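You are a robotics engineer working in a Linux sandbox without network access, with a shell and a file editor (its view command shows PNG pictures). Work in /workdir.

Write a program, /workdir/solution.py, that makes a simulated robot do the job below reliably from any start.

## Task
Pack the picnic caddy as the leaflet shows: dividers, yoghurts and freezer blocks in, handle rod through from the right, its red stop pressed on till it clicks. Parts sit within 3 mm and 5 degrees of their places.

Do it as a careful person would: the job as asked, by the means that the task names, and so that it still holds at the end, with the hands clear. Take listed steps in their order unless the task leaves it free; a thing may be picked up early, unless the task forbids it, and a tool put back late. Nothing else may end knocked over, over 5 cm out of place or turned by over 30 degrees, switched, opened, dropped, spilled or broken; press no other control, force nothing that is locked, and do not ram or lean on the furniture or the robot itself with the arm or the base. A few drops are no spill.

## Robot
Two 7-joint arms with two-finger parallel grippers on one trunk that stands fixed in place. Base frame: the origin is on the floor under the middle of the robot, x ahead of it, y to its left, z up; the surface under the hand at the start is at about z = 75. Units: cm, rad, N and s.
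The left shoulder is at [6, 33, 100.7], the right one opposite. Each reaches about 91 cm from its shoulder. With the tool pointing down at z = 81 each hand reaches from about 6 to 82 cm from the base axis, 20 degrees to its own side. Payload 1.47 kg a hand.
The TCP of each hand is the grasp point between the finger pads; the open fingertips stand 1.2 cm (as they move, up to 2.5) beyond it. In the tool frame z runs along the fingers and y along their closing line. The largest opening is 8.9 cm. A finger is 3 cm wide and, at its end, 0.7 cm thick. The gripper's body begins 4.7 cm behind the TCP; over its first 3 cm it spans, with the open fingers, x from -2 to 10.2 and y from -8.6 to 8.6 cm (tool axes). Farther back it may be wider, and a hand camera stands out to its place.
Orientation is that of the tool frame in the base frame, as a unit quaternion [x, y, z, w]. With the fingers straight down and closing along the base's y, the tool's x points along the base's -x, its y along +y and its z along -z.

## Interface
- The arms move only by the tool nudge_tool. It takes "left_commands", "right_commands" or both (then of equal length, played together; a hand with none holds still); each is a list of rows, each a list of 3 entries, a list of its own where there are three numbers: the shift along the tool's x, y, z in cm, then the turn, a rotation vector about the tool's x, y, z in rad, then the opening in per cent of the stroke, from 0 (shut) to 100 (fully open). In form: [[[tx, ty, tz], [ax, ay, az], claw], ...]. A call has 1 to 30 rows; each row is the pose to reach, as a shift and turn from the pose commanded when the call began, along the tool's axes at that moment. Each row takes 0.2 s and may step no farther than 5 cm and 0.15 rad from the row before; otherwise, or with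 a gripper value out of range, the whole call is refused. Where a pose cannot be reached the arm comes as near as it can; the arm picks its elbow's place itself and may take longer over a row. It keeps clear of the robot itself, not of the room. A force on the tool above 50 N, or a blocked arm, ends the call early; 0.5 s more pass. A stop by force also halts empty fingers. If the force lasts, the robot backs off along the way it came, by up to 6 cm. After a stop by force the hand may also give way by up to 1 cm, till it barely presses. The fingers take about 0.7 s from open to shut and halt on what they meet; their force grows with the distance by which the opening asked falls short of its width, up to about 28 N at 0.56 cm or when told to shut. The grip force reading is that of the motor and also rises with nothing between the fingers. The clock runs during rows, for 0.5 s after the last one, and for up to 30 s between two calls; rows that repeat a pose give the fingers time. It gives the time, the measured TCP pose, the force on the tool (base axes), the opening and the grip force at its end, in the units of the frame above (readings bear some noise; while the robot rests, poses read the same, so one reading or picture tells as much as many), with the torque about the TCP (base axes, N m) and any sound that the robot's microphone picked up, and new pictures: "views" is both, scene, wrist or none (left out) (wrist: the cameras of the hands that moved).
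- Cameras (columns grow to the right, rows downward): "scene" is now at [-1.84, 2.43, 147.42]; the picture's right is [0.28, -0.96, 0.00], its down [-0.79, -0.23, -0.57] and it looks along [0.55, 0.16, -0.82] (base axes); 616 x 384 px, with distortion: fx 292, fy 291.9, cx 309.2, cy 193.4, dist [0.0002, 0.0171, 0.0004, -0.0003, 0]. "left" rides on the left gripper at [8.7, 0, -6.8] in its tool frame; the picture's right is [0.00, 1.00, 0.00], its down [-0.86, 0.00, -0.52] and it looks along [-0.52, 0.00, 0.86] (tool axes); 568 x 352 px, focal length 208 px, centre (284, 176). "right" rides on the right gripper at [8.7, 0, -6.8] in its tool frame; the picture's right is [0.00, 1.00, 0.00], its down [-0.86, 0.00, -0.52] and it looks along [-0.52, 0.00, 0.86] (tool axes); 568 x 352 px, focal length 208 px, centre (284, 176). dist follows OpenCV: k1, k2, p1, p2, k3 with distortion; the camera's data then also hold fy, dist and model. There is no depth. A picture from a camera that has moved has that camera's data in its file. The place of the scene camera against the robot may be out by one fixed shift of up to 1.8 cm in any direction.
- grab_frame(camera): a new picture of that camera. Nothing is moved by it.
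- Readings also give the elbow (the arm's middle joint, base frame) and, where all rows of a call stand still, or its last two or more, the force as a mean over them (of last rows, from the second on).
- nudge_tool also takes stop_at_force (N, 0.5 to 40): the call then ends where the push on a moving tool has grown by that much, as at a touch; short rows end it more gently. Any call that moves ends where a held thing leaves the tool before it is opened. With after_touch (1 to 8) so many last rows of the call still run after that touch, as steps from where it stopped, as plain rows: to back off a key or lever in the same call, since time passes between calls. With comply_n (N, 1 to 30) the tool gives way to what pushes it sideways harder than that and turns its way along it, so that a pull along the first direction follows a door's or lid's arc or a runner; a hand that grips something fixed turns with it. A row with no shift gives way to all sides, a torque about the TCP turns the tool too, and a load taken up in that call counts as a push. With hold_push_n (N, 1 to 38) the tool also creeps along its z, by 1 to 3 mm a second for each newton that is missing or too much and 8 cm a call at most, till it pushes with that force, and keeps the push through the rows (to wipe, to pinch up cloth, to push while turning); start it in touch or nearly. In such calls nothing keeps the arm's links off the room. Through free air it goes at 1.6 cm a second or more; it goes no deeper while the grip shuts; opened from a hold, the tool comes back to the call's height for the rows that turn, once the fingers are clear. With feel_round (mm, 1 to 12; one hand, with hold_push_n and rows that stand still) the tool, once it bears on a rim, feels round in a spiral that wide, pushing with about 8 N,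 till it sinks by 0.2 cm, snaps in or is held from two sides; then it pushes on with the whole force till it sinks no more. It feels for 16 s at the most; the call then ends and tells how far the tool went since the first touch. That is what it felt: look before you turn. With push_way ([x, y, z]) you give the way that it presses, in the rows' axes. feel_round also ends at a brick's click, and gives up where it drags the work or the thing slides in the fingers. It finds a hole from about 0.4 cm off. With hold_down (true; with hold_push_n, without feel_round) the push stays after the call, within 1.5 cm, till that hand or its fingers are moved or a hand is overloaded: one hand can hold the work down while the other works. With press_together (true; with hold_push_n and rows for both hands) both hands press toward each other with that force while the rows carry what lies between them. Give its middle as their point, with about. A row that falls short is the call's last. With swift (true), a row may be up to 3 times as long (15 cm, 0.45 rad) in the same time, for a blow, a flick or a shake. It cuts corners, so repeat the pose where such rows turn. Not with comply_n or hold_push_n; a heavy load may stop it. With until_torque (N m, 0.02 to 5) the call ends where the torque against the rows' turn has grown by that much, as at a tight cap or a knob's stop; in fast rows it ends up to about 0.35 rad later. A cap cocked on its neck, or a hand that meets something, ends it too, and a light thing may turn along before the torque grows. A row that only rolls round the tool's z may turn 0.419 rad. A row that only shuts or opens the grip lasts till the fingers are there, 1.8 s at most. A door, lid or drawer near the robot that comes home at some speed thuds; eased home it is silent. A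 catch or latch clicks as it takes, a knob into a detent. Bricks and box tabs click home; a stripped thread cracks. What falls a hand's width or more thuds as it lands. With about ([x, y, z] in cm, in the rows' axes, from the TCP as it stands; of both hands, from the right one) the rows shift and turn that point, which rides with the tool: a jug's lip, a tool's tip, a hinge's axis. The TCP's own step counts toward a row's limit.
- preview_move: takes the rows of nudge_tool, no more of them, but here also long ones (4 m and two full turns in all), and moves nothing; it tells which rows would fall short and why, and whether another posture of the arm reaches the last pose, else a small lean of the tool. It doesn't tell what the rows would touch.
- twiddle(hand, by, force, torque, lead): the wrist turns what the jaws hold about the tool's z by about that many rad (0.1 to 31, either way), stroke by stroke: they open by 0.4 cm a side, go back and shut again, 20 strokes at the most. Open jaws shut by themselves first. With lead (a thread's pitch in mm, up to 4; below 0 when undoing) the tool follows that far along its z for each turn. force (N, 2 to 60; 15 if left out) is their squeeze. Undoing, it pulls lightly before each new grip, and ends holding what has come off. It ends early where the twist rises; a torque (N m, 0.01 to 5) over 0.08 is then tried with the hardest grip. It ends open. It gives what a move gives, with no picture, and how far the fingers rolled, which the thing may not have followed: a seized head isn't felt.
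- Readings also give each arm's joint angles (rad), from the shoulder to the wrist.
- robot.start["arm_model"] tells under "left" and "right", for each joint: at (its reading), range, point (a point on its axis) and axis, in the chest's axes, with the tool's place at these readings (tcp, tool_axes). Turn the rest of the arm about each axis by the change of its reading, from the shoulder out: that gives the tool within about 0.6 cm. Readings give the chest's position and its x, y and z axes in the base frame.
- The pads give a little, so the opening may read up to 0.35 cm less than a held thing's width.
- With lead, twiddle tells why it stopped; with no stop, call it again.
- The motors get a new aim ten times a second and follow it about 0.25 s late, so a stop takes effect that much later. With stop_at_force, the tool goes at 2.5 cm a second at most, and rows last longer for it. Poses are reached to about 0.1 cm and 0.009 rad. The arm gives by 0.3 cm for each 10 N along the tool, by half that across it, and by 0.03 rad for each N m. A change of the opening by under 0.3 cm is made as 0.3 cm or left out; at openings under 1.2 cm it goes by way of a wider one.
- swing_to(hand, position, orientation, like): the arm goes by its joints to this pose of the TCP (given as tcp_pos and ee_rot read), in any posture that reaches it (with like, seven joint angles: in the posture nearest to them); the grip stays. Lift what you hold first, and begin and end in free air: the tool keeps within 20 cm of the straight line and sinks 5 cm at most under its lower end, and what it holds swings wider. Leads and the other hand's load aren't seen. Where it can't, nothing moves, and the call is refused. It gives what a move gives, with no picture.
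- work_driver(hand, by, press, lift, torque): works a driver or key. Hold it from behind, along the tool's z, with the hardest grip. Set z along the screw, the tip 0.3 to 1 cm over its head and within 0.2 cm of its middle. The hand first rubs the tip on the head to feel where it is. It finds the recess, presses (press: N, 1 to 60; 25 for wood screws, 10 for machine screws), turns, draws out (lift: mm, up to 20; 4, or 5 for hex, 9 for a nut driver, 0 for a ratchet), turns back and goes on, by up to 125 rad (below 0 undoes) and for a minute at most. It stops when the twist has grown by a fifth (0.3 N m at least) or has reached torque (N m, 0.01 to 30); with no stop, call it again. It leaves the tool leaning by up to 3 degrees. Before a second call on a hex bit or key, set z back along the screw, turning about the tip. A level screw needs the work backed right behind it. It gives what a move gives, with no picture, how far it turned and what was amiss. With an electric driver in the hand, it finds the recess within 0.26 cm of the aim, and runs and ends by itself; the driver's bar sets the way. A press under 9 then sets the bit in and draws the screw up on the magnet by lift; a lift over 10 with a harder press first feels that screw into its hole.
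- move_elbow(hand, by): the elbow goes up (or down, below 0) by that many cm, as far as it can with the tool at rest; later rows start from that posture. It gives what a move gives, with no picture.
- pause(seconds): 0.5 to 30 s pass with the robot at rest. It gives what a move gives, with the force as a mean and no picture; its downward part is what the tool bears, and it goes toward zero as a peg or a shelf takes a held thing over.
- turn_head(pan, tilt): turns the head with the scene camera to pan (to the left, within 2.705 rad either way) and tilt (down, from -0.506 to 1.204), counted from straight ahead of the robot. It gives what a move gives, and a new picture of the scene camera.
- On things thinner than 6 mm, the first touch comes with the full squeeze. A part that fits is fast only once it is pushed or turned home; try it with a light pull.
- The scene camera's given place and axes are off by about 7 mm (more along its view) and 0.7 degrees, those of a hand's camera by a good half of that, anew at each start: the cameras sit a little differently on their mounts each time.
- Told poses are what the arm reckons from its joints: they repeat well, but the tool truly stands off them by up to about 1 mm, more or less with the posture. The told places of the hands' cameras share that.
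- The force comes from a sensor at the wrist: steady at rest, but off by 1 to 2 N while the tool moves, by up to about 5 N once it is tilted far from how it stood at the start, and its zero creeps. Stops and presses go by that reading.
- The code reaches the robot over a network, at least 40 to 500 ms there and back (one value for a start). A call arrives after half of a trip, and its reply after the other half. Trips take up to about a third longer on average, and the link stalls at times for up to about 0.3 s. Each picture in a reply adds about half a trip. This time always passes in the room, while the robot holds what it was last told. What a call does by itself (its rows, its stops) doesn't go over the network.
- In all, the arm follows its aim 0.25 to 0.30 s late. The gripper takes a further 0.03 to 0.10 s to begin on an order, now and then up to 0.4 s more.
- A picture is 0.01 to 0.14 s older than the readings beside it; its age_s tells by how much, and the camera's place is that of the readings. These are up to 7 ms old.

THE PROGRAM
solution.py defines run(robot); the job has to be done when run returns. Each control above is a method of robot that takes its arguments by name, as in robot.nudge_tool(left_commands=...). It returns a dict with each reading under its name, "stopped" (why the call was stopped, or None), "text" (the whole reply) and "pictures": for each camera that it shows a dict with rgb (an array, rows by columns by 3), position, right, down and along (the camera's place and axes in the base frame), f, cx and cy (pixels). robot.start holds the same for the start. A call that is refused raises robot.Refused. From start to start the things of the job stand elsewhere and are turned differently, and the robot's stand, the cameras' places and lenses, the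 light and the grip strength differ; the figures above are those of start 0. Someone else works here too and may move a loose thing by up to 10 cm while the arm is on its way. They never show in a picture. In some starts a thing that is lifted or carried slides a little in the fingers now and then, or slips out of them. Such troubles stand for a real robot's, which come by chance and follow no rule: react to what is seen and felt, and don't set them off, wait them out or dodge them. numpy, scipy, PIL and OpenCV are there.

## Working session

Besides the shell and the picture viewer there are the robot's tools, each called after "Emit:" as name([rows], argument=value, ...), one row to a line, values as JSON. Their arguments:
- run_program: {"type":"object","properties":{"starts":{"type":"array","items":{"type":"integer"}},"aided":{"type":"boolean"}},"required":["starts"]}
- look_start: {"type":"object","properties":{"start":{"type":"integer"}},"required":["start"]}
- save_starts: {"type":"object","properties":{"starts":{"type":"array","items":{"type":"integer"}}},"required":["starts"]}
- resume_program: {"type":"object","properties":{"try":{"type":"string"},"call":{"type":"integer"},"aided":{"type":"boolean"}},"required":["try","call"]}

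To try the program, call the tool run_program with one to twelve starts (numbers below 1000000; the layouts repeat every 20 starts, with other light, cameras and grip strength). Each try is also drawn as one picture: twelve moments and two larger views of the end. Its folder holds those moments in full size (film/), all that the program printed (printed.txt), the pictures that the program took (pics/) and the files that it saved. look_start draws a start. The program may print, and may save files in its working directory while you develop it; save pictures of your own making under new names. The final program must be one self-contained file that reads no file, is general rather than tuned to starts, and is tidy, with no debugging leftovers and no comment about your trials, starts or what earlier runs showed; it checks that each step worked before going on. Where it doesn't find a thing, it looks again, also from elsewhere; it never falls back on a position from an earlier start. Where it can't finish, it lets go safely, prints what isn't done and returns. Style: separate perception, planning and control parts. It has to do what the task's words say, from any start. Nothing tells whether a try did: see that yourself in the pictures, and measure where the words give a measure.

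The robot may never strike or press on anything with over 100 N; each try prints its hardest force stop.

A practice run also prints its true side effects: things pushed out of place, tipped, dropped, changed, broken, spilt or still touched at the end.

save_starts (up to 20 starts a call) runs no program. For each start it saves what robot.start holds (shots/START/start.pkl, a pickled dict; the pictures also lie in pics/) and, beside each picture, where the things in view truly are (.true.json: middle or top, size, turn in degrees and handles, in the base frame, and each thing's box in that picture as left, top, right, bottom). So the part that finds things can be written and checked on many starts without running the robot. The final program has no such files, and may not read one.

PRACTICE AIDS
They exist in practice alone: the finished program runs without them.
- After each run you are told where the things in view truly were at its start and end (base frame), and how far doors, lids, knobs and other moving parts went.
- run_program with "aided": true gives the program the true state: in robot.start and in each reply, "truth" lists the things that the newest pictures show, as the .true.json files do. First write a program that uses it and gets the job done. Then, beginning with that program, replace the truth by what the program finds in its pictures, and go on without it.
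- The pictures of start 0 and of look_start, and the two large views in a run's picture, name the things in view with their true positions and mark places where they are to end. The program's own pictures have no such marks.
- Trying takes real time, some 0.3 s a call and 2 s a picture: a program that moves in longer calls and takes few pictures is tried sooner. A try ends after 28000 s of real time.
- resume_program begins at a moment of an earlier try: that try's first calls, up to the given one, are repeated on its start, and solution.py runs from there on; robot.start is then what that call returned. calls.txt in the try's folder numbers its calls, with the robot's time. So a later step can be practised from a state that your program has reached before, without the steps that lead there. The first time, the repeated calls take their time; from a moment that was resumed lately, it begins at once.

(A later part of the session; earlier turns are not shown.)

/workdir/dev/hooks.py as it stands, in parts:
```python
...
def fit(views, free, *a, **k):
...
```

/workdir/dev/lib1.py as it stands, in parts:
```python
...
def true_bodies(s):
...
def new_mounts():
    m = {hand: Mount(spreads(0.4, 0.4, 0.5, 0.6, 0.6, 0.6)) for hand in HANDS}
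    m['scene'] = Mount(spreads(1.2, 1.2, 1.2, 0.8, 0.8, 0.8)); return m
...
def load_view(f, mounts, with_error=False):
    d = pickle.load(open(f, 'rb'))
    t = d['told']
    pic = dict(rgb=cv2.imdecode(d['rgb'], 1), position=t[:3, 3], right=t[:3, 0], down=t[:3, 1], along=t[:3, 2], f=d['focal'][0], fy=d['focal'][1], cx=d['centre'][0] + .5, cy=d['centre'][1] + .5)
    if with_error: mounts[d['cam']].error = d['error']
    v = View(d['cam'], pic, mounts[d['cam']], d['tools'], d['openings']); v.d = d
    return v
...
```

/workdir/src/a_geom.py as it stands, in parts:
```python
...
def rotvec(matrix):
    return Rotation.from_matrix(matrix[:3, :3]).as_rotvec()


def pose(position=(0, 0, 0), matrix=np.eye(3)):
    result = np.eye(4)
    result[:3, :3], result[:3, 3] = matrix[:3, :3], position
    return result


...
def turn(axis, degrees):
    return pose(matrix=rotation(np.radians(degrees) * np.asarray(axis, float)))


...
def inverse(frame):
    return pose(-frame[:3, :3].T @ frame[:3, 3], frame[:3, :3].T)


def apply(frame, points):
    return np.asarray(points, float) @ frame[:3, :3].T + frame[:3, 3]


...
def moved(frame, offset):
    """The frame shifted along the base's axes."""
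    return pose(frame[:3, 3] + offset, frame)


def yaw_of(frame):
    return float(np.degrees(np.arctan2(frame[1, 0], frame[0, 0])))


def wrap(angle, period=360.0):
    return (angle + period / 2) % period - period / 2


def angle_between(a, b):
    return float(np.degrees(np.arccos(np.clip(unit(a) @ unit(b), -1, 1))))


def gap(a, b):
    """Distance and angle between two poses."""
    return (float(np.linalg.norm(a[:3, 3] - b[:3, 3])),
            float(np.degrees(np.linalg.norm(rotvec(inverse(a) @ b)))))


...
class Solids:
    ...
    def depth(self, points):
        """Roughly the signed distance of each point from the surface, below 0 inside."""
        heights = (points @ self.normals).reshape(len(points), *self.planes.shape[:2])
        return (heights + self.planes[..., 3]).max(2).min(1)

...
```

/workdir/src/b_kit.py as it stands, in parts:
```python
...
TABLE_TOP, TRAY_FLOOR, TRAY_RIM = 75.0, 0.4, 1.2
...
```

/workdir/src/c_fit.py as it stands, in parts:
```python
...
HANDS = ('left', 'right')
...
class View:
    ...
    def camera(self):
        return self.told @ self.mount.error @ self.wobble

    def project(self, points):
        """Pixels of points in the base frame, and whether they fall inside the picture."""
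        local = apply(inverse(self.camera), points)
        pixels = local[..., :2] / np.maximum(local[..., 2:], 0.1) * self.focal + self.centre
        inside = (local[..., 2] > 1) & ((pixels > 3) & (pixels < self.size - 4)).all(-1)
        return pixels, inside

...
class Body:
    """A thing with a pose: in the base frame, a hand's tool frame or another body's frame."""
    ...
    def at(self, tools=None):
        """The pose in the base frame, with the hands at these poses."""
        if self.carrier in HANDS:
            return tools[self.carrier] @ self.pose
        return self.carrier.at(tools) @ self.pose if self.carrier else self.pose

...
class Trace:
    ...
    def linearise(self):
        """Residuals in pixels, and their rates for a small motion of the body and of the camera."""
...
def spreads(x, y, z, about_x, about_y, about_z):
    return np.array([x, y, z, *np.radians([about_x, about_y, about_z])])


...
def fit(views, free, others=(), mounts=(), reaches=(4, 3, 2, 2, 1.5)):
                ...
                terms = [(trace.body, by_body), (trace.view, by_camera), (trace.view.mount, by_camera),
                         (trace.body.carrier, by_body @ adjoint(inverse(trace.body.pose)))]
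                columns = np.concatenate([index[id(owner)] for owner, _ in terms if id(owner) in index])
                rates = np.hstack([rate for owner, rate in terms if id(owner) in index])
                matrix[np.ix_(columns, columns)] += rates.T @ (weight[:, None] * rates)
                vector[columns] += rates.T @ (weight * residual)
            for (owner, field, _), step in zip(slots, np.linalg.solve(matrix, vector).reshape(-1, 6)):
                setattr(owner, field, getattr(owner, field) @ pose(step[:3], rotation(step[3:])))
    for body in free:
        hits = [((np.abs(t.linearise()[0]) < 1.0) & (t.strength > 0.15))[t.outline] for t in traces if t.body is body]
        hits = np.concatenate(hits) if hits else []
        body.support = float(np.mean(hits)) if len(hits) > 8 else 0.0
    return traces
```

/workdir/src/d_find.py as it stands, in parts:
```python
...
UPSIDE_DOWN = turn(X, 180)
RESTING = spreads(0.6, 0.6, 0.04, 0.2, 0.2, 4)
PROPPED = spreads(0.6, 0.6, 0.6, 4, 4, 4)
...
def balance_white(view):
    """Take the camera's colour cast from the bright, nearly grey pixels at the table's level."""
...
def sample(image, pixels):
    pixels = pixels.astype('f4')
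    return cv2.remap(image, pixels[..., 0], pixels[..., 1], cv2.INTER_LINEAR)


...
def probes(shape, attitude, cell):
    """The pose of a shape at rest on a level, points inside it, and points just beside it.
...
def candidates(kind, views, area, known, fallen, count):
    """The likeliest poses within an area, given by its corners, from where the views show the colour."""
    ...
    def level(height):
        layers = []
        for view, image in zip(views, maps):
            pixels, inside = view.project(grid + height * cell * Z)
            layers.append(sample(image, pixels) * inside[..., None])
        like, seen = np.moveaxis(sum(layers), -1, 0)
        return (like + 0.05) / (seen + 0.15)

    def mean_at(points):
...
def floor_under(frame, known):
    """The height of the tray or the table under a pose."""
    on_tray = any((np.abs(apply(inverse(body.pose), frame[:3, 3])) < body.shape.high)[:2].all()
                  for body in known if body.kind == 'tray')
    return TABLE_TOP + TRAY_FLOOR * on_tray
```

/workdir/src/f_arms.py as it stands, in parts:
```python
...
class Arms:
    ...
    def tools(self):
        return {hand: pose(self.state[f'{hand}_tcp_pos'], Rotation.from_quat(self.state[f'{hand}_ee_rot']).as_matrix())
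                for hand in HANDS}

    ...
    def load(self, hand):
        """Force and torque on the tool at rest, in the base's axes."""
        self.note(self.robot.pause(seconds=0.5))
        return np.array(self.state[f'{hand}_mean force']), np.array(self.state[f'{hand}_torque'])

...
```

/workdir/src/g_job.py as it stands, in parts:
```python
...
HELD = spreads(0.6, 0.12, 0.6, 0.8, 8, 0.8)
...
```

View /workdir/m0.png

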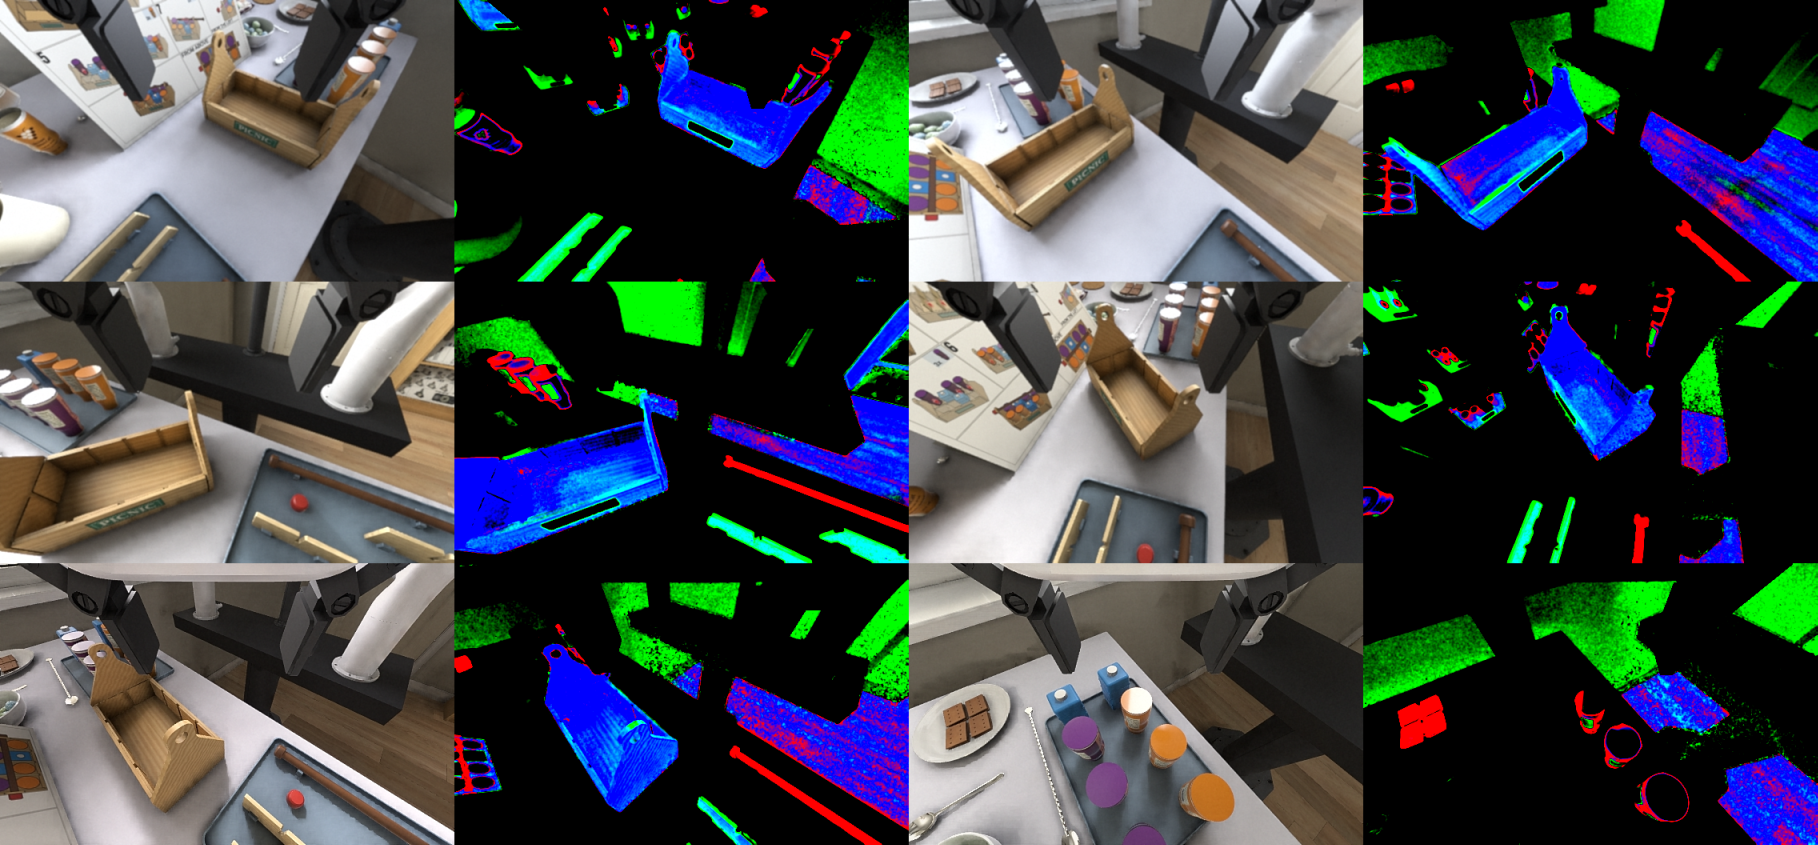

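```bash
cd /workdir && python - <<'EOF'
s=open('src/d_find.py').read()
s=s.replace("""            pixels, inside = view.project(grid + height * cell * Z)
            layers.append(sample(image, pixels) * inside[..., None])
        like, seen = np.moveaxis(sum(layers), -1, 0)
        return (like + 0.05) / (seen + 0.15)
""","""            points = grid + height * cell * Z
            pixels, inside = view.project(points)
            nearness = 30 ** 2 / ((points - view.camera[:3, 3]) ** 2).sum(-1)
            layers.append(sample(image, pixels) * (inside * nearness)[..., None])
        like, seen = np.moveaxis(sum(layers), -1, 0)
        return (like + 0.005) / (seen + 0.025)
""")
s+='''def overlap(body, others):
    """Whether a body takes up room that one of the others has."""
    points = probes(body.shape, np.eye(4), 0.4)[1] + body.shape.low[2] * Z
    return any(np.mean(other.shape.depth(apply(inverse(other.at()) @ body.at(), points)) < 0) > 0.06
               for other in others if other.kind != 'tray' or body.kind == 'tray')


def find(kind, views, area, known, count, fallen=False):
    """Up to count further bodies of a kind that the views show within an area."""
    options = []
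    for score, frame in candidates(kind, views, area, known, fallen, count + 2):
        if kind != 'tray':
            frame = moved(frame, (floor_under(frame, known) - TABLE_TOP) * Z)
        for flipped in (False,) if kind in ('tray', 'caddy') else (False, True):
            body = Body(kind, frame @ UPSIDE_DOWN if flipped else frame)
            near = sorted(views, key=lambda view: -fame(view, body))[:4]
            fit(near, {body: PROPPED if fallen or kind == 'rod' else RESTING}, known, reaches=(8, 5, 3, 2))
            options.append((score + body.support - 0.04 * (flipped and stands(body)), body))
    found = []
    for merit, body in sorted(options, key=lambda option: -option[0]):
        if DEBUG: print('     ', kind, round(merit, 2), round(body.support, 2), body.pose[:3, 3], body.pose[:3, 2])
        if merit > 0.85 and len(found) < count and not overlap(body, known + found):
            found.append(body)
    return found


def fame(view, body):
    """How large and how whole a view would show a body."""
    frame = body.at(view.tools)
    inside = view.project(apply(frame, body.shape.skeleton))[1]
    return inside.mean() / np.linalg.norm(frame[:3, 3] - view.camera[:3, 3])


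def stands(body):
    return abs(body.pose[2, 2]) > 0.9
'''
open('src/d_find.py','w').write(s)
EOF
cat > dev/c7.py <<'EOF'
exec(open('/workdir/dev/lib1.py').read())
DEBUG=len(sys.argv)==2
def err(b,B):
    t=min([t for t in B if t.kind==b.kind],key=lambda t:gap(t.pose,b.pose)[0])
    r=inverse(t.pose)@b.pose
    return (b.pose-t.pose)[:3,3], angle_between(r[:3,2],Z), wrap(yaw_of(r),90 if 'block' in b.kind else 180) if b.kind not in('rod','stop') and 'yog' not in b.kind else 0
for s in map(int, sys.argv[1:]):
    M = new_mounts(); V=[load_view(f,M) for f in sorted(glob.glob(f'/workdir/runs/011_start{s}/v*.pkl'))]; B=true_bodies(s)
    t0=time.time()
    for v in V[:3]: balance_white(v)
    S=V[3:11]; H=[M['left'],M['right']]
    C=[f for _,f in candidates('tray',V[:11],((25,-35),(70,70)),[],False,6)]
    T=[C[0],next(f for f in C if gap(f,C[0])[0]>30)]
    trays=[Body('tray',f) for f in sorted(T,key=lambda f:-f[1,3])]
    l,r=[t.pose[:3,3] for t in trays]
    area=((min(l[0],r[0])-12,r[1]-20),(max(l[0],r[0])+17,l[1]+20))
    caddy=Body('caddy',candidates('caddy',S,((area[0][0]+6,r[1]+15),(area[1][0],l[1]-15)),[],False,1)[0][1])
    known=trays+[caddy]
    fit(S,{b:RESTING for b in known},[],H,(12,8,6,4,3,2))
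    for kind,n in (('freezer block',2),('grape yoghurt',3),('orange yoghurt',3),('long divider',1),('short divider',3),('rod',1),('stop',1)):
        F=find(kind,S,area,known,n); known+=F
        if len(F)<n: print('  MISSING',kind)
    fit(S,{b:PROPPED if b.kind=='rod' else RESTING for b in known[2:]},trays,H,(4,3,2,1.5))
    E=[err(b,B) for b in known]
    print(s,round(time.time()-t0,1),'xy',np.array([np.linalg.norm(e[0]) for e in E]),'tilt',round(max(e[1] for e in E),1),'yaw',round(max(abs(e[2]) for e in E),1),'\n      sup',np.array([b.support for b in known]))
EOF
python dev/c7.py 4;  python dev/c7.py 0 2 6 7 10 11 13 15 16 18 19
```

```text
      freezer block 1.47 0.89 [ 59.07 -21.53  80.26] [-0. -0.  1.]
      freezer block 1.45 0.84 [ 49.81 -21.52  80.24] [ 0. -0.  1.]
      freezer block 1.2 0.65 [ 58.91 -21.34  80.12] [ 0. -0. -1.]
      freezer block 1.13 0.56 [ 49.84 -21.33  80.12] [ 0. -0. -1.]
      grape yoghurt 1.59 0.93 [ 59.13 -13.9   80.32] [-0.  0.  1.]
      grape yoghurt 1.55 0.87 [59.14 -6.23 80.33] [0. 0. 1.]
      grape yoghurt 1.43 0.81 [59.16  1.41 80.32] [ 0. -0.  1.]
      grape yoghurt 1.0 0.36 [59.36 -5.8  80.38] [-0. -0. -1.]
      grape yoghurt 0.99 0.37 [ 59.5  -13.84  80.35] [-0. -0. -1.]
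      grape yoghurt 0.98 0.4 [59.32  1.93 80.36] [ 0. -0. -1.]
      orange yoghurt 1.52 0.83 [49.91 -6.18 80.33] [-0.  0.  1.]
      orange yoghurt 1.5 0.93 [ 49.87 -13.86  80.34] [-0.  0.  1.]
      orange yoghurt 1.4 0.84 [49.95  1.37 80.33] [ 0. -0.  1.]
      orange yoghurt 0.96 0.3 [49.59 -5.91 80.35] [ 0. -0. -1.]
      orange yoghurt 0.95 0.43 [49.55  1.85 80.36] [-0. -0. -1.]
      orange yoghurt 0.85 0.31 [ 49.66 -13.95  80.36] [ 0.  0. -1.]
      orange yoghurt 0.38 0.09 [41.45 37.73 79.9 ] [-0. -0.  1.]
      orange yoghurt 0.33 0.09 [42.   37.92 79.9 ] [-0. -0. -1.]
      long divider 1.46 0.86 [61.72 56.93 77.8 ] [-0.  0.  1.]
      long divider 1.46 0.89 [61.73 56.93 77.8 ] [ 0. -0. -1.]
      long divider 1.43 0.83 [56.96 55.14 77.81] [0. 0. 1.]
      long divider 1.4 0.85 [56.96 55.14 77.81] [-0. -0. -1.]
      long divider 1.27 0.76 [56.93 57.56 77.79] [0. 0. 1.]
      long divider 1.25 0.77 [56.94 57.72 77.79] [-0.  0. -1.]
      short divider 1.51 0.94 [57.1  49.44 77.81] [0. 0. 1.]
      short divider 1.44 0.91 [57.1  49.45 77.81] [-0. -0. -1.]
      short divider 1.4 0.87 [56.73 64.47 77.8 ] [0. 0. 1.]
      short divider 1.29 0.8 [56.7  64.48 77.8 ] [-0. -0. -1.]
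      short divider 1.28 0.77 [51.86 64.96 77.79] [-0.  0.  1.]
      short divider 1.26 0.74 [56.79 62.98 77.81] [0. 0. 1.]
      short divider 1.21 0.73 [56.8  62.82 77.81] [-0. -0. -1.]
      short divider 1.21 0.74 [51.9  64.8  77.79] [ 0.  0. -1.]
      short divider 1.1 0.69 [56.94 56.22 77.79] [-0.  0. -1.]
      short divider 1.09 0.63 [56.94 56.43 77.8 ] [ 0. -0.  1.]
      rod 1.35 0.85 [46.38 56.52 77.02] [ 0.02 -1.    0.  ]
      rod 1.22 0.73 [46.26 56.55 76.76] [-0.03  1.   -0.02]
      rod 1.06 0.63 [46.54 52.28 76.91] [ 0.03 -1.   -0.  ]
      rod 1.05 0.62 [46.45 52.1  76.67] [-0.03  1.   -0.01]
      rod 0.54 0.2 [58.   38.64 76.67] [-0.9   0.44 -0.  ]
      rod 0.51 0.18 [57.79 38.74 76.64] [ 0.9  -0.44  0.  ]
      stop 1.65 0.98 [51.71 49.34 76.29] [ 0. -0.  1.]
      stop 1.57 0.94 [51.75 49.12 76.28] [ 0.  0. -1.]
4 9.5 xy [0.24 0.1  0.09 0.09 0.08 0.08 0.09 0.08 0.07 0.08 0.13 0.14 0.11 0.22 0.63 0.14 0.08] tilt 0.4 yaw 1.1 
      sup [0.89 0.66 0.96 0.98 0.91 0.94 0.93 0.9  0.93 0.96 0.95 0.97 0.92 0.89 0.7  0.97 0.98]
0 9.4 xy [0.38 0.27 0.04 0.08 0.09 0.06 0.08 0.03 0.08 0.09 0.06 0.11 0.1  0.7  0.19 0.08 0.11] tilt 179.7 yaw 1.0 
      sup [0.89 0.61 0.91 0.94 0.91 0.93 0.93 0.94 0.92 0.88 0.92 0.93 0.91 0.9  0.88 0.97 0.97]
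2 9.4 xy [0.37 0.05 0.07 0.06 0.09 0.04 0.07 0.03 0.06 0.04 0.05 0.11 0.04 0.14 0.12 0.08 0.12] tilt 179.9 yaw 0.4 
      sup [0.79 0.65 0.98 0.95 0.93 0.96 0.95 0.96 0.92 0.92 0.91 0.93 0.93 0.94 0.96 0.98 0.96]
6 10.0 xy [0.42 0.13 0.07 0.06 0.05 0.06 0.06 0.1  0.14 0.18 0.1  0.03 0.19 0.08 0.13 1.   0.08] tilt 0.4 yaw 0.4 
      sup [0.73 0.66 0.98 0.94 0.91 0.92 0.91 0.91 0.93 0.9  0.9  0.99 0.77 0.9  0.93 0.89 0.9 ]
7 9.7 xy [0.33 0.16 0.07 0.08 0.12 0.09 0.07 0.08 0.14 0.13 0.17 0.06 0.03 0.33 0.16 0.08 0.09] tilt 0.4 yaw 0.3 
      sup [0.73 0.61 0.93 0.91 0.91 0.91 0.95 0.93 0.89 0.92 0.91 0.97 0.95 0.91 0.95 0.99 0.95]
10 9.9 xy [0.56 0.08 0.05 0.03 0.06 0.04 0.09 0.04 0.07 0.04 0.11 0.09 0.13 0.04 0.19 0.06 0.04] tilt 179.7 yaw 0.6 
      sup [0.78 0.57 0.97 0.91 0.87 0.91 0.9  0.9  0.88 0.87 0.87 0.83 0.84 0.94 0.91 0.97 0.95]
11 9.9 xy [0.51 0.09 0.07 0.08 0.51 0.04 0.03 0.04 0.06 0.11 0.06 0.12 0.1  1.04 0.14 0.14 0.16] tilt 0.4 yaw 41.7 
      sup [0.84 0.65 0.98 0.91 0.36 0.94 0.93 0.95 0.94 0.87 0.87 0.98 0.93 0.95 0.94 0.98 0.96]
13 9.9 xy [0.33 0.18 0.06 0.12 0.08 0.03 0.08 0.05 0.12 0.06 0.1  0.03 0.11 0.13 0.13 1.09 0.1 ] tilt 179.7 yaw 0.6 
      sup [0.76 0.62 0.98 0.91 0.9  0.93 0.91 0.93 0.94 0.91 0.93 0.95 0.94 0.91 0.91 0.89 0.92]
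15 9.6 xy [0.32 0.1  0.05 0.04 0.05 0.06 0.04 0.03 0.03 0.04 0.06 0.09 0.1  0.15 0.06 0.09 0.08] tilt 0.3 yaw 0.6 
      sup [0.88 0.65 0.97 0.93 0.93 0.97 0.95 0.94 0.96 0.96 0.93 0.99 0.97 0.94 0.94 0.99 0.97]
16 9.9 xy [0.56 0.18 0.09 0.08 0.07 0.09 0.07 0.04 0.1  0.1  0.06 0.14 0.11 0.07 0.55 0.44 0.09] tilt 179.2 yaw 1.9 
      sup [0.68 0.67 0.92 0.95 0.94 0.94 0.95 0.9  0.91 0.95 0.98 0.97 0.92 0.96 0.69 0.85 0.95]
18 9.5 xy [0.33 0.05 0.03 0.14 0.11 0.06 0.06 0.06 0.06 0.05 0.05 0.09 0.15 1.28 0.2  0.09 0.12] tilt 0.4 yaw 0.6 
      sup [0.83 0.6  0.99 0.91 0.91 0.95 0.95 0.94 0.93 0.91 0.92 0.88 0.92 0.95 0.84 0.99 0.91]
19 9.5 xy [0.4  0.11 0.03 0.1  0.01 0.04 0.06 0.03 0.06 0.09 0.03 0.16 0.08 0.15 0.19 0.13 0.14] tilt 0.4 yaw 0.5 
      sup [0.88 0.62 0.96 0.97 0.9  0.96 0.95 0.96 0.96 0.96 0.96 0.97 0.96 0.97 0.88 0.98 0.96]
```

```bash
cd /workdir && python - <<'EOF'
s=open('src/c_fit.py').read()
a=s.index("    for body in free:\n        hits"); 
s=s[:a]+'''    for body in free:
        body.support = support([trace for trace in traces if trace.body is body])
    return traces


def support(traces):
    """The share of an outline that was found in place; its ends count as much as its long sides."""
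    if not traces:
        return 0.0
    shape = traces[0].body.shape
    hits = np.concatenate([((np.abs(t.linearise()[0]) < 1.0) & (t.strength > 0.15))[t.outline] for t in traces])
    lengthwise = np.concatenate([np.abs(t.tangents[t.outline, np.argmax(shape.high - shape.low)]) > 0.8 for t in traces])
    shares = [group.mean() for group in (hits[lengthwise], hits[~lengthwise]) if len(group) > 6]
    return float(np.mean(shares)) if shares else 0.0
'''
open('src/c_fit.py','w').write(s)
s=open('src/d_find.py').read()
s=s.replace("""        for flipped in (False,) if kind in ('tray', 'caddy') else (False, True):
            body = Body(kind, frame @ UPSIDE_DOWN if flipped else frame)
""","""        for variant in variants(kind, fallen):
            body = Body(kind, frame @ variant)
""").replace("score + body.support - 0.04 * (flipped and stands(body))","score + body.support - 0.1 * (body.pose[2, 2] < -0.9)")
s=s.replace("def find(",'''def variants(kind, fallen):
    """Changes of a pose that its colour alone hardly tells apart."""
    changes = [np.eye(4)]
    if kind == 'freezer block' and not fallen:
        changes += [turn(Z, 30), turn(Z, -30)]
    elif kind == 'rod' or 'divider' in kind:
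        changes += [pose(step * (Z if kind == 'rod' else X)) for step in (-1.1, 1.1)]
    if fallen or kind in ('rod', 'stop'):
        changes += [change @ UPSIDE_DOWN for change in changes]
    return changes


def find(''')
open('src/d_find.py','w').write(s)
EOF
python dev/c7.py 4 | grep -v yog;  python dev/c7.py 0 2 6 7 10 11 13 15 16 18 19
```

```text
      freezer block 1.47 0.88 [ 59.07 -21.53  80.26] [-0. -0.  1.]
      freezer block 1.45 0.87 [ 59.08 -21.54  80.26] [-0. -0.  1.]
      freezer block 1.45 0.84 [ 49.81 -21.52  80.24] [ 0. -0.  1.]
      freezer block 1.07 0.49 [ 58.98 -21.88  80.25] [0. 0. 1.]
      freezer block 1.06 0.45 [ 49.69 -21.63  80.22] [-0.  0.  1.]
      freezer block 0.97 0.36 [ 49.92 -21.59  80.24] [-0.  0.  1.]
      long divider 1.52 0.92 [61.74 57.15 77.79] [-0. -0.  1.]
      long divider 1.49 0.9 [61.72 56.93 77.8 ] [-0.  0.  1.]
      long divider 1.42 0.83 [56.96 55.14 77.81] [0. 0. 1.]
      long divider 1.41 0.82 [56.96 55.37 77.79] [0. 0. 1.]
      long divider 1.33 0.73 [61.72 56.1  77.81] [-0. -0.  1.]
      long divider 1.28 0.68 [57.   53.33 77.81] [0. 0. 1.]
      long divider 1.27 0.75 [56.9  58.66 77.8 ] [ 0. -0.  1.]
      long divider 1.25 0.74 [56.93 56.74 77.79] [0. 0. 1.]
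      long divider 1.21 0.7 [56.93 57.56 77.79] [0. 0. 1.]
      short divider 1.52 0.94 [57.1  49.44 77.81] [0. 0. 1.]
      short divider 1.52 0.94 [57.1  49.43 77.81] [0. 0. 1.]
      short divider 1.43 0.9 [56.72 64.34 77.81] [0. 0. 1.]
      short divider 1.42 0.88 [56.73 64.47 77.8 ] [0. 0. 1.]
      short divider 1.41 0.87 [56.73 64.74 77.8 ] [ 0. -0.  1.]
      short divider 1.32 0.74 [57.09 50.31 77.8 ] [0. 0. 1.]
      short divider 1.31 0.79 [51.85 64.69 77.79] [-0.  0.  1.]
      short divider 1.31 0.79 [51.84 65.25 77.79] [-0.  0.  1.]
      short divider 1.21 0.69 [51.9  63.99 77.8 ] [-0.  0.  1.]
      short divider 1.14 0.68 [56.97 55.36 77.79] [ 0. -0.  1.]
      short divider 1.11 0.68 [56.84 60.15 77.8 ] [-0.  0.  1.]
      short divider 1.1 0.65 [56.95 56.07 77.79] [ 0. -0.  1.]
      short divider 1.06 0.61 [56.94 57.79 77.8 ] [-0.  0.  1.]
      short divider 1.06 0.63 [56.94 58.11 77.8 ] [-0.  0.  1.]
      short divider 1.01 0.58 [56.89 58.99 77.8 ] [-0.  0.  1.]
      rod 1.31 0.82 [46.38 56.52 77.02] [ 0.02 -1.    0.  ]
      rod 1.16 0.67 [46.33 57.04 76.91] [ 0.03 -1.    0.01]
      rod 1.16 0.67 [46.04 57.83 76.27] [-0.03  1.   -0.03]
      rod 1.14 0.65 [46.26 55.26 76.78] [-0.02  1.    0.03]
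      rod 1.14 0.65 [46.28 55.24 76.72] [ 0.02 -1.    0.01]
      rod 1.11 0.62 [46.26 56.55 76.76] [-0.03  1.   -0.02]
      rod 0.96 0.53 [46.47 53.12 76.8 ] [ 0.03 -1.    0.01]
      rod 0.94 0.51 [46.41 53.24 76.6 ] [-0.04  1.   -0.04]
      rod 0.87 0.45 [46.56 52.04 76.96] [ 0.03 -1.   -0.01]
      rod 0.83 0.4 [46.47 51.82 76.69] [-0.03  1.   -0.01]
      rod 0.8 0.37 [46.51 50.62 76.74] [-0.02  1.    0.01]
      rod 0.8 0.37 [46.54 50.64 76.81] [ 0.03 -1.   -0.  ]
      rod 0.62 0.28 [58.   38.64 76.67] [-0.9   0.44 -0.  ]
      rod 0.57 0.23 [56.69 39.4  76.38] [-0.91  0.42  0.02]
      rod 0.54 0.2 [57.79 38.74 76.64] [ 0.9  -0.44  0.  ]
      rod 0.49 0.15 [57.12 39.11 76.56] [ 0.9  -0.43  0.07]
      rod 0.49 0.15 [58.91 38.17 76.55] [ 0.89 -0.45  0.02]
      rod 0.48 0.14 [58.83 38.27 76.41] [-0.9   0.44 -0.01]
      stop 1.67 0.99 [51.71 49.34 76.29] [ 0. -0.  1.]
      stop 1.54 0.96 [51.75 49.12 76.28] [ 0.  0. -1.]
4 10.3 xy [0.24 0.1  0.09 0.09 0.08 0.08 0.09 0.08 0.08 0.07 0.13 0.15 0.11 0.23 0.24 0.14 0.08] tilt 0.4 yaw 0.4 
      sup [0.89 0.65 0.96 0.98 0.9  0.92 0.92 0.91 0.95 0.92 0.94 0.97 0.93 0.92 0.82 0.94 0.99]
0 10.5 xy [0.38 0.27 0.03 0.07 0.09 0.08 0.06 0.03 0.09 0.06 0.07 0.12 0.1  0.16 0.2  0.09 0.11] tilt 0.4 yaw 1.0 
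      sup [0.89 0.61 0.91 0.95 0.91 0.93 0.92 0.95 0.87 0.93 0.92 0.94 0.92 0.89 0.98 0.97 0.97]
2 10.6 xy [0.37 0.05 0.07 0.06 0.09 0.04 0.07 0.03 0.06 0.04 0.05 0.13 0.04 0.12 0.12 0.08 0.11] tilt 0.3 yaw 0.4 
      sup [0.79 0.65 0.98 0.94 0.93 0.95 0.95 0.96 0.91 0.92 0.93 0.94 0.94 0.96 0.95 0.98 0.96]
6 10.8 xy [0.42 0.13 0.07 0.05 0.06 0.06 0.06 0.09 0.14 0.17 0.1  0.04 0.06 0.08 0.13 0.1  0.08] tilt 0.4 yaw 0.4 
      sup [0.73 0.66 0.98 0.91 0.94 0.92 0.91 0.91 0.92 0.91 0.89 0.99 0.87 0.91 0.93 0.97 0.91]
7 10.7 xy [0.33 0.16 0.07 0.08 0.12 0.09 0.07 0.09 0.14 0.14 0.18 0.06 0.03 0.07 0.13 0.08 0.09] tilt 0.4 yaw 0.6 
      sup [0.73 0.61 0.93 0.9  0.89 0.91 0.94 0.93 0.88 0.92 0.92 0.97 0.95 0.96 0.96 0.98 0.94]
10 11.1 xy [0.56 0.08 0.05 0.07 0.04 0.04 0.09 0.04 0.07 0.04 0.11 0.11 0.13 0.04 0.18 0.06 0.04] tilt 0.5 yaw 0.5 
      sup [0.78 0.57 0.97 0.87 0.89 0.9  0.9  0.91 0.86 0.86 0.88 0.93 0.87 0.93 0.91 0.94 0.95]
11 10.5 xy [0.51 0.09 0.08 0.08 0.07 0.05 0.03 0.04 0.06 0.06 0.11 0.12 0.1  1.06 0.14 0.14 0.16] tilt 0.4 yaw 0.7 
      sup [0.84 0.65 0.98 0.9  0.94 0.93 0.93 0.95 0.94 0.87 0.85 0.97 0.93 0.94 0.96 0.97 0.97]
13 10.8 xy [0.33 0.18 0.06 0.08 0.11 0.03 0.08 0.05 0.12 0.06 0.1  0.04 0.11 0.15 0.51 0.08 0.11] tilt 0.3 yaw 0.6 
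      sup [0.76 0.62 0.98 0.89 0.91 0.93 0.88 0.93 0.92 0.9  0.93 0.95 0.95 0.91 0.75 0.97 0.93]
15 11.3 xy [0.32 0.1  0.05 0.04 0.05 0.06 0.03 0.03 0.03 0.04 0.06 0.09 0.1  0.15 0.05 0.09 0.08] tilt 0.3 yaw 0.6 
      sup [0.88 0.64 0.97 0.94 0.93 0.97 0.95 0.94 0.96 0.95 0.94 0.98 0.98 0.95 0.97 0.98 0.97]
16 10.8 xy [0.56 0.18 0.09 0.08 0.06 0.09 0.07 0.04 0.1  0.1  0.07 0.12 0.07 0.07 0.5  0.09 0.06] tilt 0.4 yaw 2.1 
      sup [0.67 0.67 0.9  0.94 0.93 0.94 0.94 0.92 0.92 0.95 0.98 0.95 0.91 0.95 0.71 0.97 0.96]
18 10.5 xy [0.33 0.05 0.03 0.13 0.11 0.06 0.06 0.06 0.05 0.05 0.05 0.09 0.15 1.26 0.2  0.09 0.12] tilt 0.4 yaw 0.7 
      sup [0.83 0.6  0.99 0.91 0.91 0.94 0.94 0.95 0.92 0.92 0.9  0.88 0.93 0.95 0.87 0.99 0.92]
19 10.5 xy [0.4  0.11 0.03 0.1  0.01 0.04 0.06 0.03 0.06 0.09 0.03 0.16 0.08 0.15 0.19 0.12 0.14] tilt 0.4 yaw 0.5 
      sup [0.88 0.62 0.97 0.97 0.89 0.96 0.94 0.97 0.95 0.97 0.96 0.96 0.95 0.97 0.91 0.97 0.96]
```

```bash
cd /workdir && python - <<'EOF'
import json
for t in json.load(open('shots/3/pics/000_scene.true.json'))['things']: print(t['name'],t['size'],t['foot_top_z'])
EOF
cat > dev/c8.py <<'EOF'
exec(open('/workdir/dev/lib1.py').read())
M=new_mounts()
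for f in sorted(glob.glob('/workdir/runs/008_start14/v*.pkl')):
    v=load_view(f,M,True); d=v.d
    B=[Body(k,fr) for k,fr,h in d['bodies']]
    held=[b for b,(k,fr,h) in zip(B,d['bodies']) if h==v.name]
    if not held: continue
    p=held[0]; p.pose=inverse(v.tools[v.name])@p.pose; p.carrier=v.name; p0=p.pose.copy()
    z=p.at(v.tools)[2,3]
    if z<84: continue
    caddy=B[0]; c0=caddy.pose.copy()
    T=[t for t in d['truth'] if p.kind in t['name']]; t=min(T,key=lambda t:np.linalg.norm(np.array(t['centre'])-p.at(v.tools)[:3,3]))
    tc=[t for t in d['truth'] if 'picnic' in t['name']][0]
    out=[]
    for sp in (HELD, spreads(.3,.1,.3,.1,.1,.8)):
        p.pose=p0.copy(); caddy.pose=c0.copy()
        fit([v],{p:sp,caddy:RESTING},B,reaches=(8,5,3,2,1.5))
        r=p.pose@inverse(p0)
        rel=(p.at(v.tools)[:3,3]-caddy.pose[:3,3])-(np.array(t['centre'])-[*tc['centre'][:2],75])
        out.append(f"tilt {np.degrees(rotvec(r))} err {rel} sup {p.support:.2f} {caddy.support:.2f}")
    print(f[-8:],v.name,p.kind[:6],round(z,1),t['tilt'],*out,sep=' | ')
EOF
python dev/c8.py
```

```text
wooden picnic caddy [24.3, 12.5, 15.7] [75.0, 90.7]
short divider [11.4, 0.5, 4.8] [75.4, 80.2]
short divider [11.4, 0.5, 4.8] [75.4, 80.2]
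short divider [11.4, 0.5, 4.8] [75.4, 80.2]
long divider [22.8, 0.5, 4.8] [75.4, 80.2]
handle rod [2.3, 2.3, 27.0] [75.9, 78.1]
sealed grape yoghurt [4.6, 4.6, 9.8] [75.4, 85.2]
sealed grape yoghurt [4.6, 4.6, 9.8] [75.4, 85.2]
sealed grape yoghurt [4.6, 4.6, 9.8] [75.4, 85.2]
blue freezer block [4.4, 4.4, 9.7] [75.4, 85.1]
sealed orange yoghurt [4.6, 4.6, 9.8] [75.4, 85.2]
sealed orange yoghurt [4.6, 4.6, 9.8] [75.4, 85.2]
sealed orange yoghurt [4.6, 4.6, 9.8] [75.4, 85.2]
blue freezer block [4.4, 4.4, 9.7] [75.4, 85.1]
red end stop [2.3, 2.3, 1.8] [75.4, 77.2]
right caddy tray [30.0, 21.0, 1.2] [75.0, 76.2]
v015.pkl | right | freeze | 86.7 | 0 | tilt [ 0.04  0.06 -0.06] err [ 0.03 -0.05  0.  ] sup 0.93 0.97 | tilt [ 0.    0.   -0.06] err [ 0.04 -0.05  0.01] sup 0.93 0.97
v035.pkl | right | freeze | 90.5 | 0 | tilt [-0.11 -0.02 -0.07] err [ 0.02 -0.08 -0.03] sup 0.83 0.93 | tilt [-0.01 -0.   -0.17] err [ 0.02 -0.08 -0.03] sup 0.81 0.90
v056.pkl | left | grape  | 96.9 | 0 | tilt [-0.12 -1.22  0.  ] err [-0.05  0.02  0.05] sup 0.93 1.00 | tilt [ 0.   -0.01  0.  ] err [-0.05  0.12 -0.04] sup 0.94 1.00
v079.pkl | right | grape  | 90.9 | 0 | tilt [-0.04  0.06 -0.  ] err [ 0.07 -0.02  0.04] sup 0.95 0.97 | tilt [-0.  0.  0.] err [ 0.06 -0.03  0.04] sup 0.95 0.97
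v099.pkl | right | grape  | 97.1 | 0 | tilt [-0.17 -0.38  0.  ] err [ 0.07 -0.1   0.07] sup 0.89 1.00 | tilt [-0.   -0.01  0.  ] err [ 0.08 -0.12  0.04] sup 0.94 1.00
v121.pkl | left | orange | 96.9 | 0 | tilt [ 0.29 -1.11 -0.  ] err [-0.14 -0.16  0.19] sup 0.91 0.85 | tilt [ 0.   -0.01 -0.  ] err [-0.11 -0.13  0.14] sup 0.89 0.87
v143.pkl | left | orange | 92.9 | 0 | tilt [ 0.03 -1.19  0.  ] err [-0.15 -0.29  0.17] sup 0.89 0.70 | tilt [0.01 0.   0.  ] err [-0.16 -0.14  0.09] sup 0.88 0.71
v164.pkl | left | orange | 96.8 | 0 | tilt [-0.04 -1.26  0.  ] err [ 0.12 -0.23  0.19] sup 0.88 0.99 | tilt [-0.01 -0.01  0.  ] err [ 0.08 -0.19  0.13] sup 0.82 0.99
v187.pkl | left | rod | 94.9 | 90 | tilt [ 0.01  1.61 -0.38] err [-0.04 -0.03 -0.08] sup 0.94 0.71 | tilt [ 0.    0.02 -0.34] err [-0.09 -0.05  0.11] sup 0.90 0.70
```

```bash
cd /workdir && cat > dev/c9.py <<'EOF'
exec(open('/workdir/dev/lib1.py').read())
for s in (0,2,4,6,7,10,11,13,15,16,18,19,14):
    res=[]
    for mode in ('true','free'):
        M = new_mounts()
        fs=sorted(glob.glob(f'/workdir/runs/011_start{s}/v*.pkl'))[3:11] if s!=14 else sorted(glob.glob('/workdir/runs/007_start14/v*.pkl'))[:8]
        S=[load_view(f,M) for f in fs]; B=true_bodies(s)
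        sp=spreads(.03,.03,.03,.1,.1,.3) if mode=='true' else RESTING
        fit(S,{b:sp for b in B[2:]},B[:2],[M['left'],M['right']],(8,6,4,3,2,1.5))
        res.append(M)
    out=[]
    for h in HANDS:
        v=[v for v in S if v.name==h][0]; C=inverse(v.tools[h])@v.told
        D=C@res[1][h].error@inverse(res[0][h].error)@inverse(C)
        out.append(f"{h} at3 {apply(D,3*Z)-3*Z} rot {np.degrees(rotvec(D))} true {res[0][h].error[:3,3]} {np.degrees(rotvec(res[0][h].error))}")
    print(s,*out,sep='\n   ')
print(pickle.load(open('dev/m14.pkl','rb')))
d=pickle.load(open('runs/008_start14/v056.pkl','rb'));print(d['error'][:3,3],np.degrees(rotvec(d['error'])))
EOF
python dev/c9.py
```

```text
0
   left at3 [ 0.01  0.01 -0.02] rot [ 0.02 -0.01  0.07] true [ 0.04 -0.06 -0.  ] [ 0.05 -0.15 -0.13]
   right at3 [-0.    0.01  0.  ] rot [0.02 0.   0.01] true [ 0.07 -0.14 -0.02] [0.3  0.16 0.  ]
2
   left at3 [ 0.01 -0.   -0.02] rot [ 0.01 -0.01  0.01] true [0.26 0.15 0.06] [ 0.35  0.31 -0.18]
   right at3 [-0.01 -0.    0.02] rot [-0.    0.   -0.01] true [0.16 0.16 0.07] [-0.01 -0.11 -0.07]
4
   left at3 [ 0.01 -0.08 -0.24] rot [-0.18  0.21 -0.2 ] true [-0.25  0.08  0.8 ] [ 0.32  0.05 -0.08]
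   right at3 [-0.02 -0.02  0.09] rot [-0.13 -0.11 -0.19] true [ 0.29  0.03 -0.22] [-0.08  0.06 -0.1 ]
6
   left at3 [ 0.02 -0.01 -0.02] rot [-0.02 -0.03 -0.05] true [-0.01  0.11 -0.5 ] [ 0.45 -0.12  0.35]
   right at3 [-0.01 -0.    0.02] rot [-0.02 -0.03 -0.09] true [ 0.04 -0.18  0.54] [0.28 0.13 0.23]
7
   left at3 [ 0.02  0.   -0.02] rot [ 0.01 -0.03 -0.02] true [-0.3  -0.11 -0.49] [-0.05  0.2   0.12]
   right at3 [-0.02  0.03  0.07] rot [ 0.11 -0.05 -0.03] true [-0.17 -0.28 -1.27] [-0.07  0.37 -0.34]
10
   left at3 [-0.01 -0.04 -0.1 ] rot [-0.11  0.17 -0.11] true [-0.65  0.54  0.49] [0.17 0.44 0.38]
   right at3 [-0.03  0.01  0.05] rot [ 0.02  0.03 -0.07] true [-0.08  0.27 -0.04] [ 0.12  0.01 -0.11]
11
   left at3 [ 0.01  0.   -0.03] rot [ 0.01 -0.02 -0.09] true [ 0.21  0.2  -0.18] [ 0.02  0.   -0.15]
   right at3 [ 0.01  0.   -0.02] rot [-0.02 -0.01 -0.12] true [-0.23  0.47  0.5 ] [-0.32  0.28 -0.35]
13
   left at3 [ 0.02 -0.01 -0.06] rot [-0.05 -0.03 -0.03] true [ 0.06  0.18 -0.61] [ 0.21  0.01 -0.59]
   right at3 [-0.01  0.    0.03] rot [-0.   -0.01 -0.05] true [-0.21 -0.58 -0.02] [0.19 0.16 0.21]
15
   left at3 [ 0.01 -0.01  0.  ] rot [-0.03 -0.02  0.07] true [-0.63  0.3  -0.6 ] [ 0.34  0.06 -0.3 ]
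   right at3 [-0.  0.  0.] rot [ 0.01 -0.    0.05] true [ 0.2   0.03 -0.63] [ 0.14  0.42 -0.04]
16
   left at3 [ 0.02  0.01 -0.03] rot [ 0.03 -0.04  0.04] true [-0.12 -0.54 -0.04] [ 0.59 -0.2   0.13]
   right at3 [-0.01  0.    0.02] rot [0.02 0.01 0.02] true [-0.33 -0.35  0.34] [ 0.02 -0.46  0.13]
18
   left at3 [ 0.02  0.   -0.04] rot [ 0.02 -0.   -0.04] true [ 0.39  0.05 -0.25] [ 0.1  -0.25 -0.29]
   right at3 [-0.03 -0.01  0.05] rot [-0.03  0.03  0.05] true [-0.08  0.19  0.94] [-0.04  0.31  0.27]
19
   left at3 [ 0.02  0.   -0.02] rot [ 0.03 -0.03  0.12] true [-0.07  0.33 -0.34] [-0.1   0.21  0.2 ]
   right at3 [-0.01 -0.    0.01] rot [0.   0.01 0.1 ] true [ 0.17 -0.03 -0.5 ] [-0.31  0.09 -0.24]
14
   left at3 [ 0.01 -0.   -0.02] rot [-0.   -0.03 -0.08] true [-0.17 -0.07 -0.44] [-0.03  0.33  0.5 ]
   right at3 [-0.01  0.01  0.01] rot [ 0.01  0.01 -0.07] true [-0.28 -0.19 -0.73] [-0.38  0.04 -0.04]
{'left': array([[ 1.  , -0.01,  0.01, -0.17],
       [ 0.01,  1.  , -0.  , -0.  ],
       [-0.01,  0.  ,  1.  , -0.43],
       [ 0.  ,  0.  ,  0.  ,  1.  ]]), 'right': array([[ 1.  ,  0.  , -0.  , -0.22],
       [-0.  ,  1.  ,  0.01, -0.2 ],
       [ 0.  , -0.01,  1.  , -0.82],
       [ 0.  ,  0.  ,  0.  ,  1.  ]])}
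[-0.17 -0.   -0.43] [0.03 0.32 0.49]
```

```bash
cd /workdir && cat runs/00[789]_start14/printed.txt | grep '!' | cut -c1-220 | sed 's/[0-9.]\+/N/g' | sort | uniq -c | sort -rn | head -12; cat runs/009_start14/printed.txt | cut -c1-170 | grep -v '!' | tail -48; grep -h "stop_at\|move_elbow" runs/007_start14/log.txt 2>/dev/null | head -3; cat runs/006_start16/solution.py | head -60
```

```text
      1    ! N nudge_tool {} stopped in row N (right hand): the force on the tool passed its limit at N N (the readings are from after the stop) (hand on the other arm); the commanded pose is now the measured one
 hole 2 True (array([-0.1 ,  0.95,  0.19]), array([-0.1 , -0.01,  0.  ]))
[[-0.001 -0.001  1.     0.191]
 [-0.002  1.     0.001  0.001]
 [-1.    -0.002 -0.001 13.979]
 [ 0.     0.     0.     1.   ]] 0.9436201780415431
73 619.2
  align stop [-1.57 -0.05  0.03] [1.59 0.06 0.05] 0.89 0.97
  align stop [-0.06  0.04  0.01] [0.11 0.05 0.06] 1.0 0.97
   new key stopped in row 14 (right hand) the force on the tool changed by as much as was asked; the commanded pose now lies on the row's line, as far along as the tool g
 back True [ 0.049  0.032 -0.002] (array([-0.14, -0.03,  0.3 ]), array([-0.07, -0.05,  0.  ]))
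  align stop [-1.02  0.07  0.01] [1.08 0.08 0.05] 1.0 0.94
  align stop [-0.02  0.02 -0.03] [0.02 0.03 0.03] 0.91 1.0
 press [-14.46  -0.02  13.95] [-0.8 -0.1  0.3] [-0.22, 0.28, 0.23] False
 press [-14.24  -0.06  13.9 ] [-1.  -0.   0.2] [-0.31, 0.2, 0.26] False
 press [-13.91  -0.05  13.94] [-1.1 -0.1  0.3] [-0.28, 0.32, 0.25] False
 press [-13.56  -0.01  13.95] [-1.1 -0.2  0.3] [-0.28, 0.26, 0.29] False
 press [-13.37  -0.04  13.97] [-3.3 -0.1  0. ] [-0.26, -1.85, 0.34] False
 press [-13.23  -0.01  14.  ] [-6.4 -0.4 -0.1] [-0.69, -4.73, 1.07] False
 press [-13.14   0.04  14.01] [-10.8  -1.4   1.4] [-0.78, -5.83, 1.33] False
 press [-13.08   0.13  14.02] [-14.8  -2.1   1.2] [-0.94, -6.71, 1.54] False
 press [-12.83   0.15  14.01] [-14.9  -0.7   0.5] [-1.04, -7.15, 1.71] False
 press [-12.59   0.15  14.01] [-16.8  -0.8   0.5] [-1.12, -8.1, 1.93] False
 press [-12.42   0.2   14.  ] [-19.7  -1.2   0.5] [-1.14, -10.88, 2.55] False
 press [-12.29   0.19  14.  ] [-22.9  -0.9   0.1] [-1.97, -13.86, 3.64] False
 press [-12.12   0.22  14.02] [-25.8  -1.5   0.2] [-1.5, -16.47, 4.1] False
 press [-11.97   0.26  14.05] [-28.7  -1.   -0.3] [-1.45, -19.01, 4.65] False
clock: 700.9
left_tcp_pos: [40.24, 21.7, 89.71]
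left_ee_rot: [0.646, 0.651, -0.28, 0.284]
left_wrist_force: [-0.6, 28.4, -0.5]
left_mean force: [-0.73, 28.71, -0.34]
left_torque: [0.13, -0.02, -0.08]
left_opening: 2.26
left_grip_force: 27.6
left_joint angles: [0.112, -0.185, -0.22, 2.592, 0.927, 1.065, 0.864]
left_elbow: [5.78, 34.19, 130.39]
right_tcp_pos: [39.8, -8.57, 90.03]
right_ee_rot: [-0.699, 0.715, -0.002, -0.004]
right_wrist_force: [-1.4, -19.2, 4.8]
right_mean force: [-1.45, -19.01, 4.65]
right_torque: [-0.17, -0.03, 0.01]
right_opening: 0.0
right_grip_force: 22.9
right_joint angles: [-0.284, -0.133, 0.895, 2.334, 0.124, 0.902, 2.122]
right_elbow: [6.59, -28.89, 130.18]
chest position: [-0.01, 0.02, 100.71]
chest axes: [[1.0, 0.0, 0.0001], [0.0, 1.0, -0.0002], [-0.0001, 0.0002, 1.0]]
head pan, tilt: [0.049, 1.037]
import numpy as np, cv2, pickle, json
from scipy.spatial.transform import Rotation as Rot
np.set_printoptions(precision=3, suppress=True, linewidth=200)
rad=np.radians
def unit(v): v=np.asarray(v,float); return v/np.linalg.norm(v)
def rv(v): return Rot.from_rotvec(v).as_matrix()
def Rz(a): return rv([0,0,a])
DOWN=np.diag([-1.,1,-1])
def down(yaw=0,pitch=0):
    return Rz(rad(yaw))@rv([0,-rad(pitch),0])@DOWN
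CAMP=np.array([8.7,0,-6.7])
def split(h,R):
    z=R[:,2]; ax=np.cross([0,0,-1.],z); n=np.linalg.norm(ax)
    sw=ax/n*np.arctan2(n,-z[2]) if n>1e-9 else np.zeros(3)
    T=rv(sw).T@R@DOWN
    yaw=np.arctan2(T[1,0],T[0,0]); mid=rad(140) if h=='left' else rad(-140)
    return sw,(yaw-mid+np.pi)%(2*np.pi)-np.pi+mid
class Bot:
    def __init__(s,robot):
        s.r=robot; s.last=robot.start; s.claw={}
        for h in('left','right'): s.claw[h]=min(100,s.last[h+'_opening']/8.88*100)
    def pose(s,h):
        return np.array(s.last[h+'_tcp_pos'],float),Rot.from_quat(s.last[h+'_ee_rot']).as_matrix()
    def go(s,h,p,R=None,claw=None,step=4.0,views='none',**kw):
        p0,R0=s.pose(h); p=np.array(p,float)
        R=R0 if R is None else R
        claw=s.claw[h] if claw is None else claw
        s0,y0=split(h,R0); s1,y1=split(h,R)
        n=max(1,int(np.ceil(max(np.linalg.norm(p-p0)/step,(abs(y1-y0)+np.linalg.norm(s1-s0))/0.14))))
        pts=[(p0+(p-p0)*t,rv(s0+(s1-s0)*t)@Rz(y0+(y1-y0)*t)@DOWN) for t in np.arange(1,n+1)/n]
        while pts:
            part,pts=pts[:20],pts[20:]
            rows=[[(R0.T@(q-p0)).tolist(),Rot.from_matrix(R0.T@Q).as_rotvec().tolist(),float(claw)] for q,Q in part]
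            s.last=s.r.nudge_tool(**{h+'_commands':rows},views=views if not pts else 'none',**kw)
            s.claw[h]=claw
            if s.last['stopped']:
                print('STOP',s.last['stopped']); break
            p0,R0=part[-1]
        e=s.pose(h)[0]-p
        if np.linalg.norm(e)>0.4 and not s.last['stopped']: print('short',h,p,e)
        return s.last
    def snap(s,cam,name):
        r=s.r.grab_frame(camera=cam)
        d=dict(r['pictures'][cam]); d['cam']=cam; d['truth']=r.get('truth')
        for h in('left','right'): d['pose_'+h]=s.pose(h); d[h+'_opening']=s.last[h+'_opening']
        pickle.dump(d,open(name+'.pkl','wb'))
        cv2.imwrite(name+'.png',d['rgb'][...,::-1])
        return d
    def look(s,h,target,dist,yaw,pitch,name,off=0.25,up=None):
        R=down(yaw,pitch)
        a=0.543-off
        d=R@np.array([-np.sin(a),0,np.cos(a)])
        p=np.array(target,float)-dist*d-R@CAMP
        if up:
            q=s.pose(h)[0].copy()
            if q[2]<up-.5: q[2]=up; s.go(h,q)
            s.go(h,[p[0],p[1],max(up,p[2])],R)
        s.go(h,p,R)
        print(name,p,s.pose(h)[0]-p,Rot.from_matrix(R.T@s.pose(h)[1]).as_rotvec(),s.last[h+'_joint angles'])
        return s.snap(h,name)
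```

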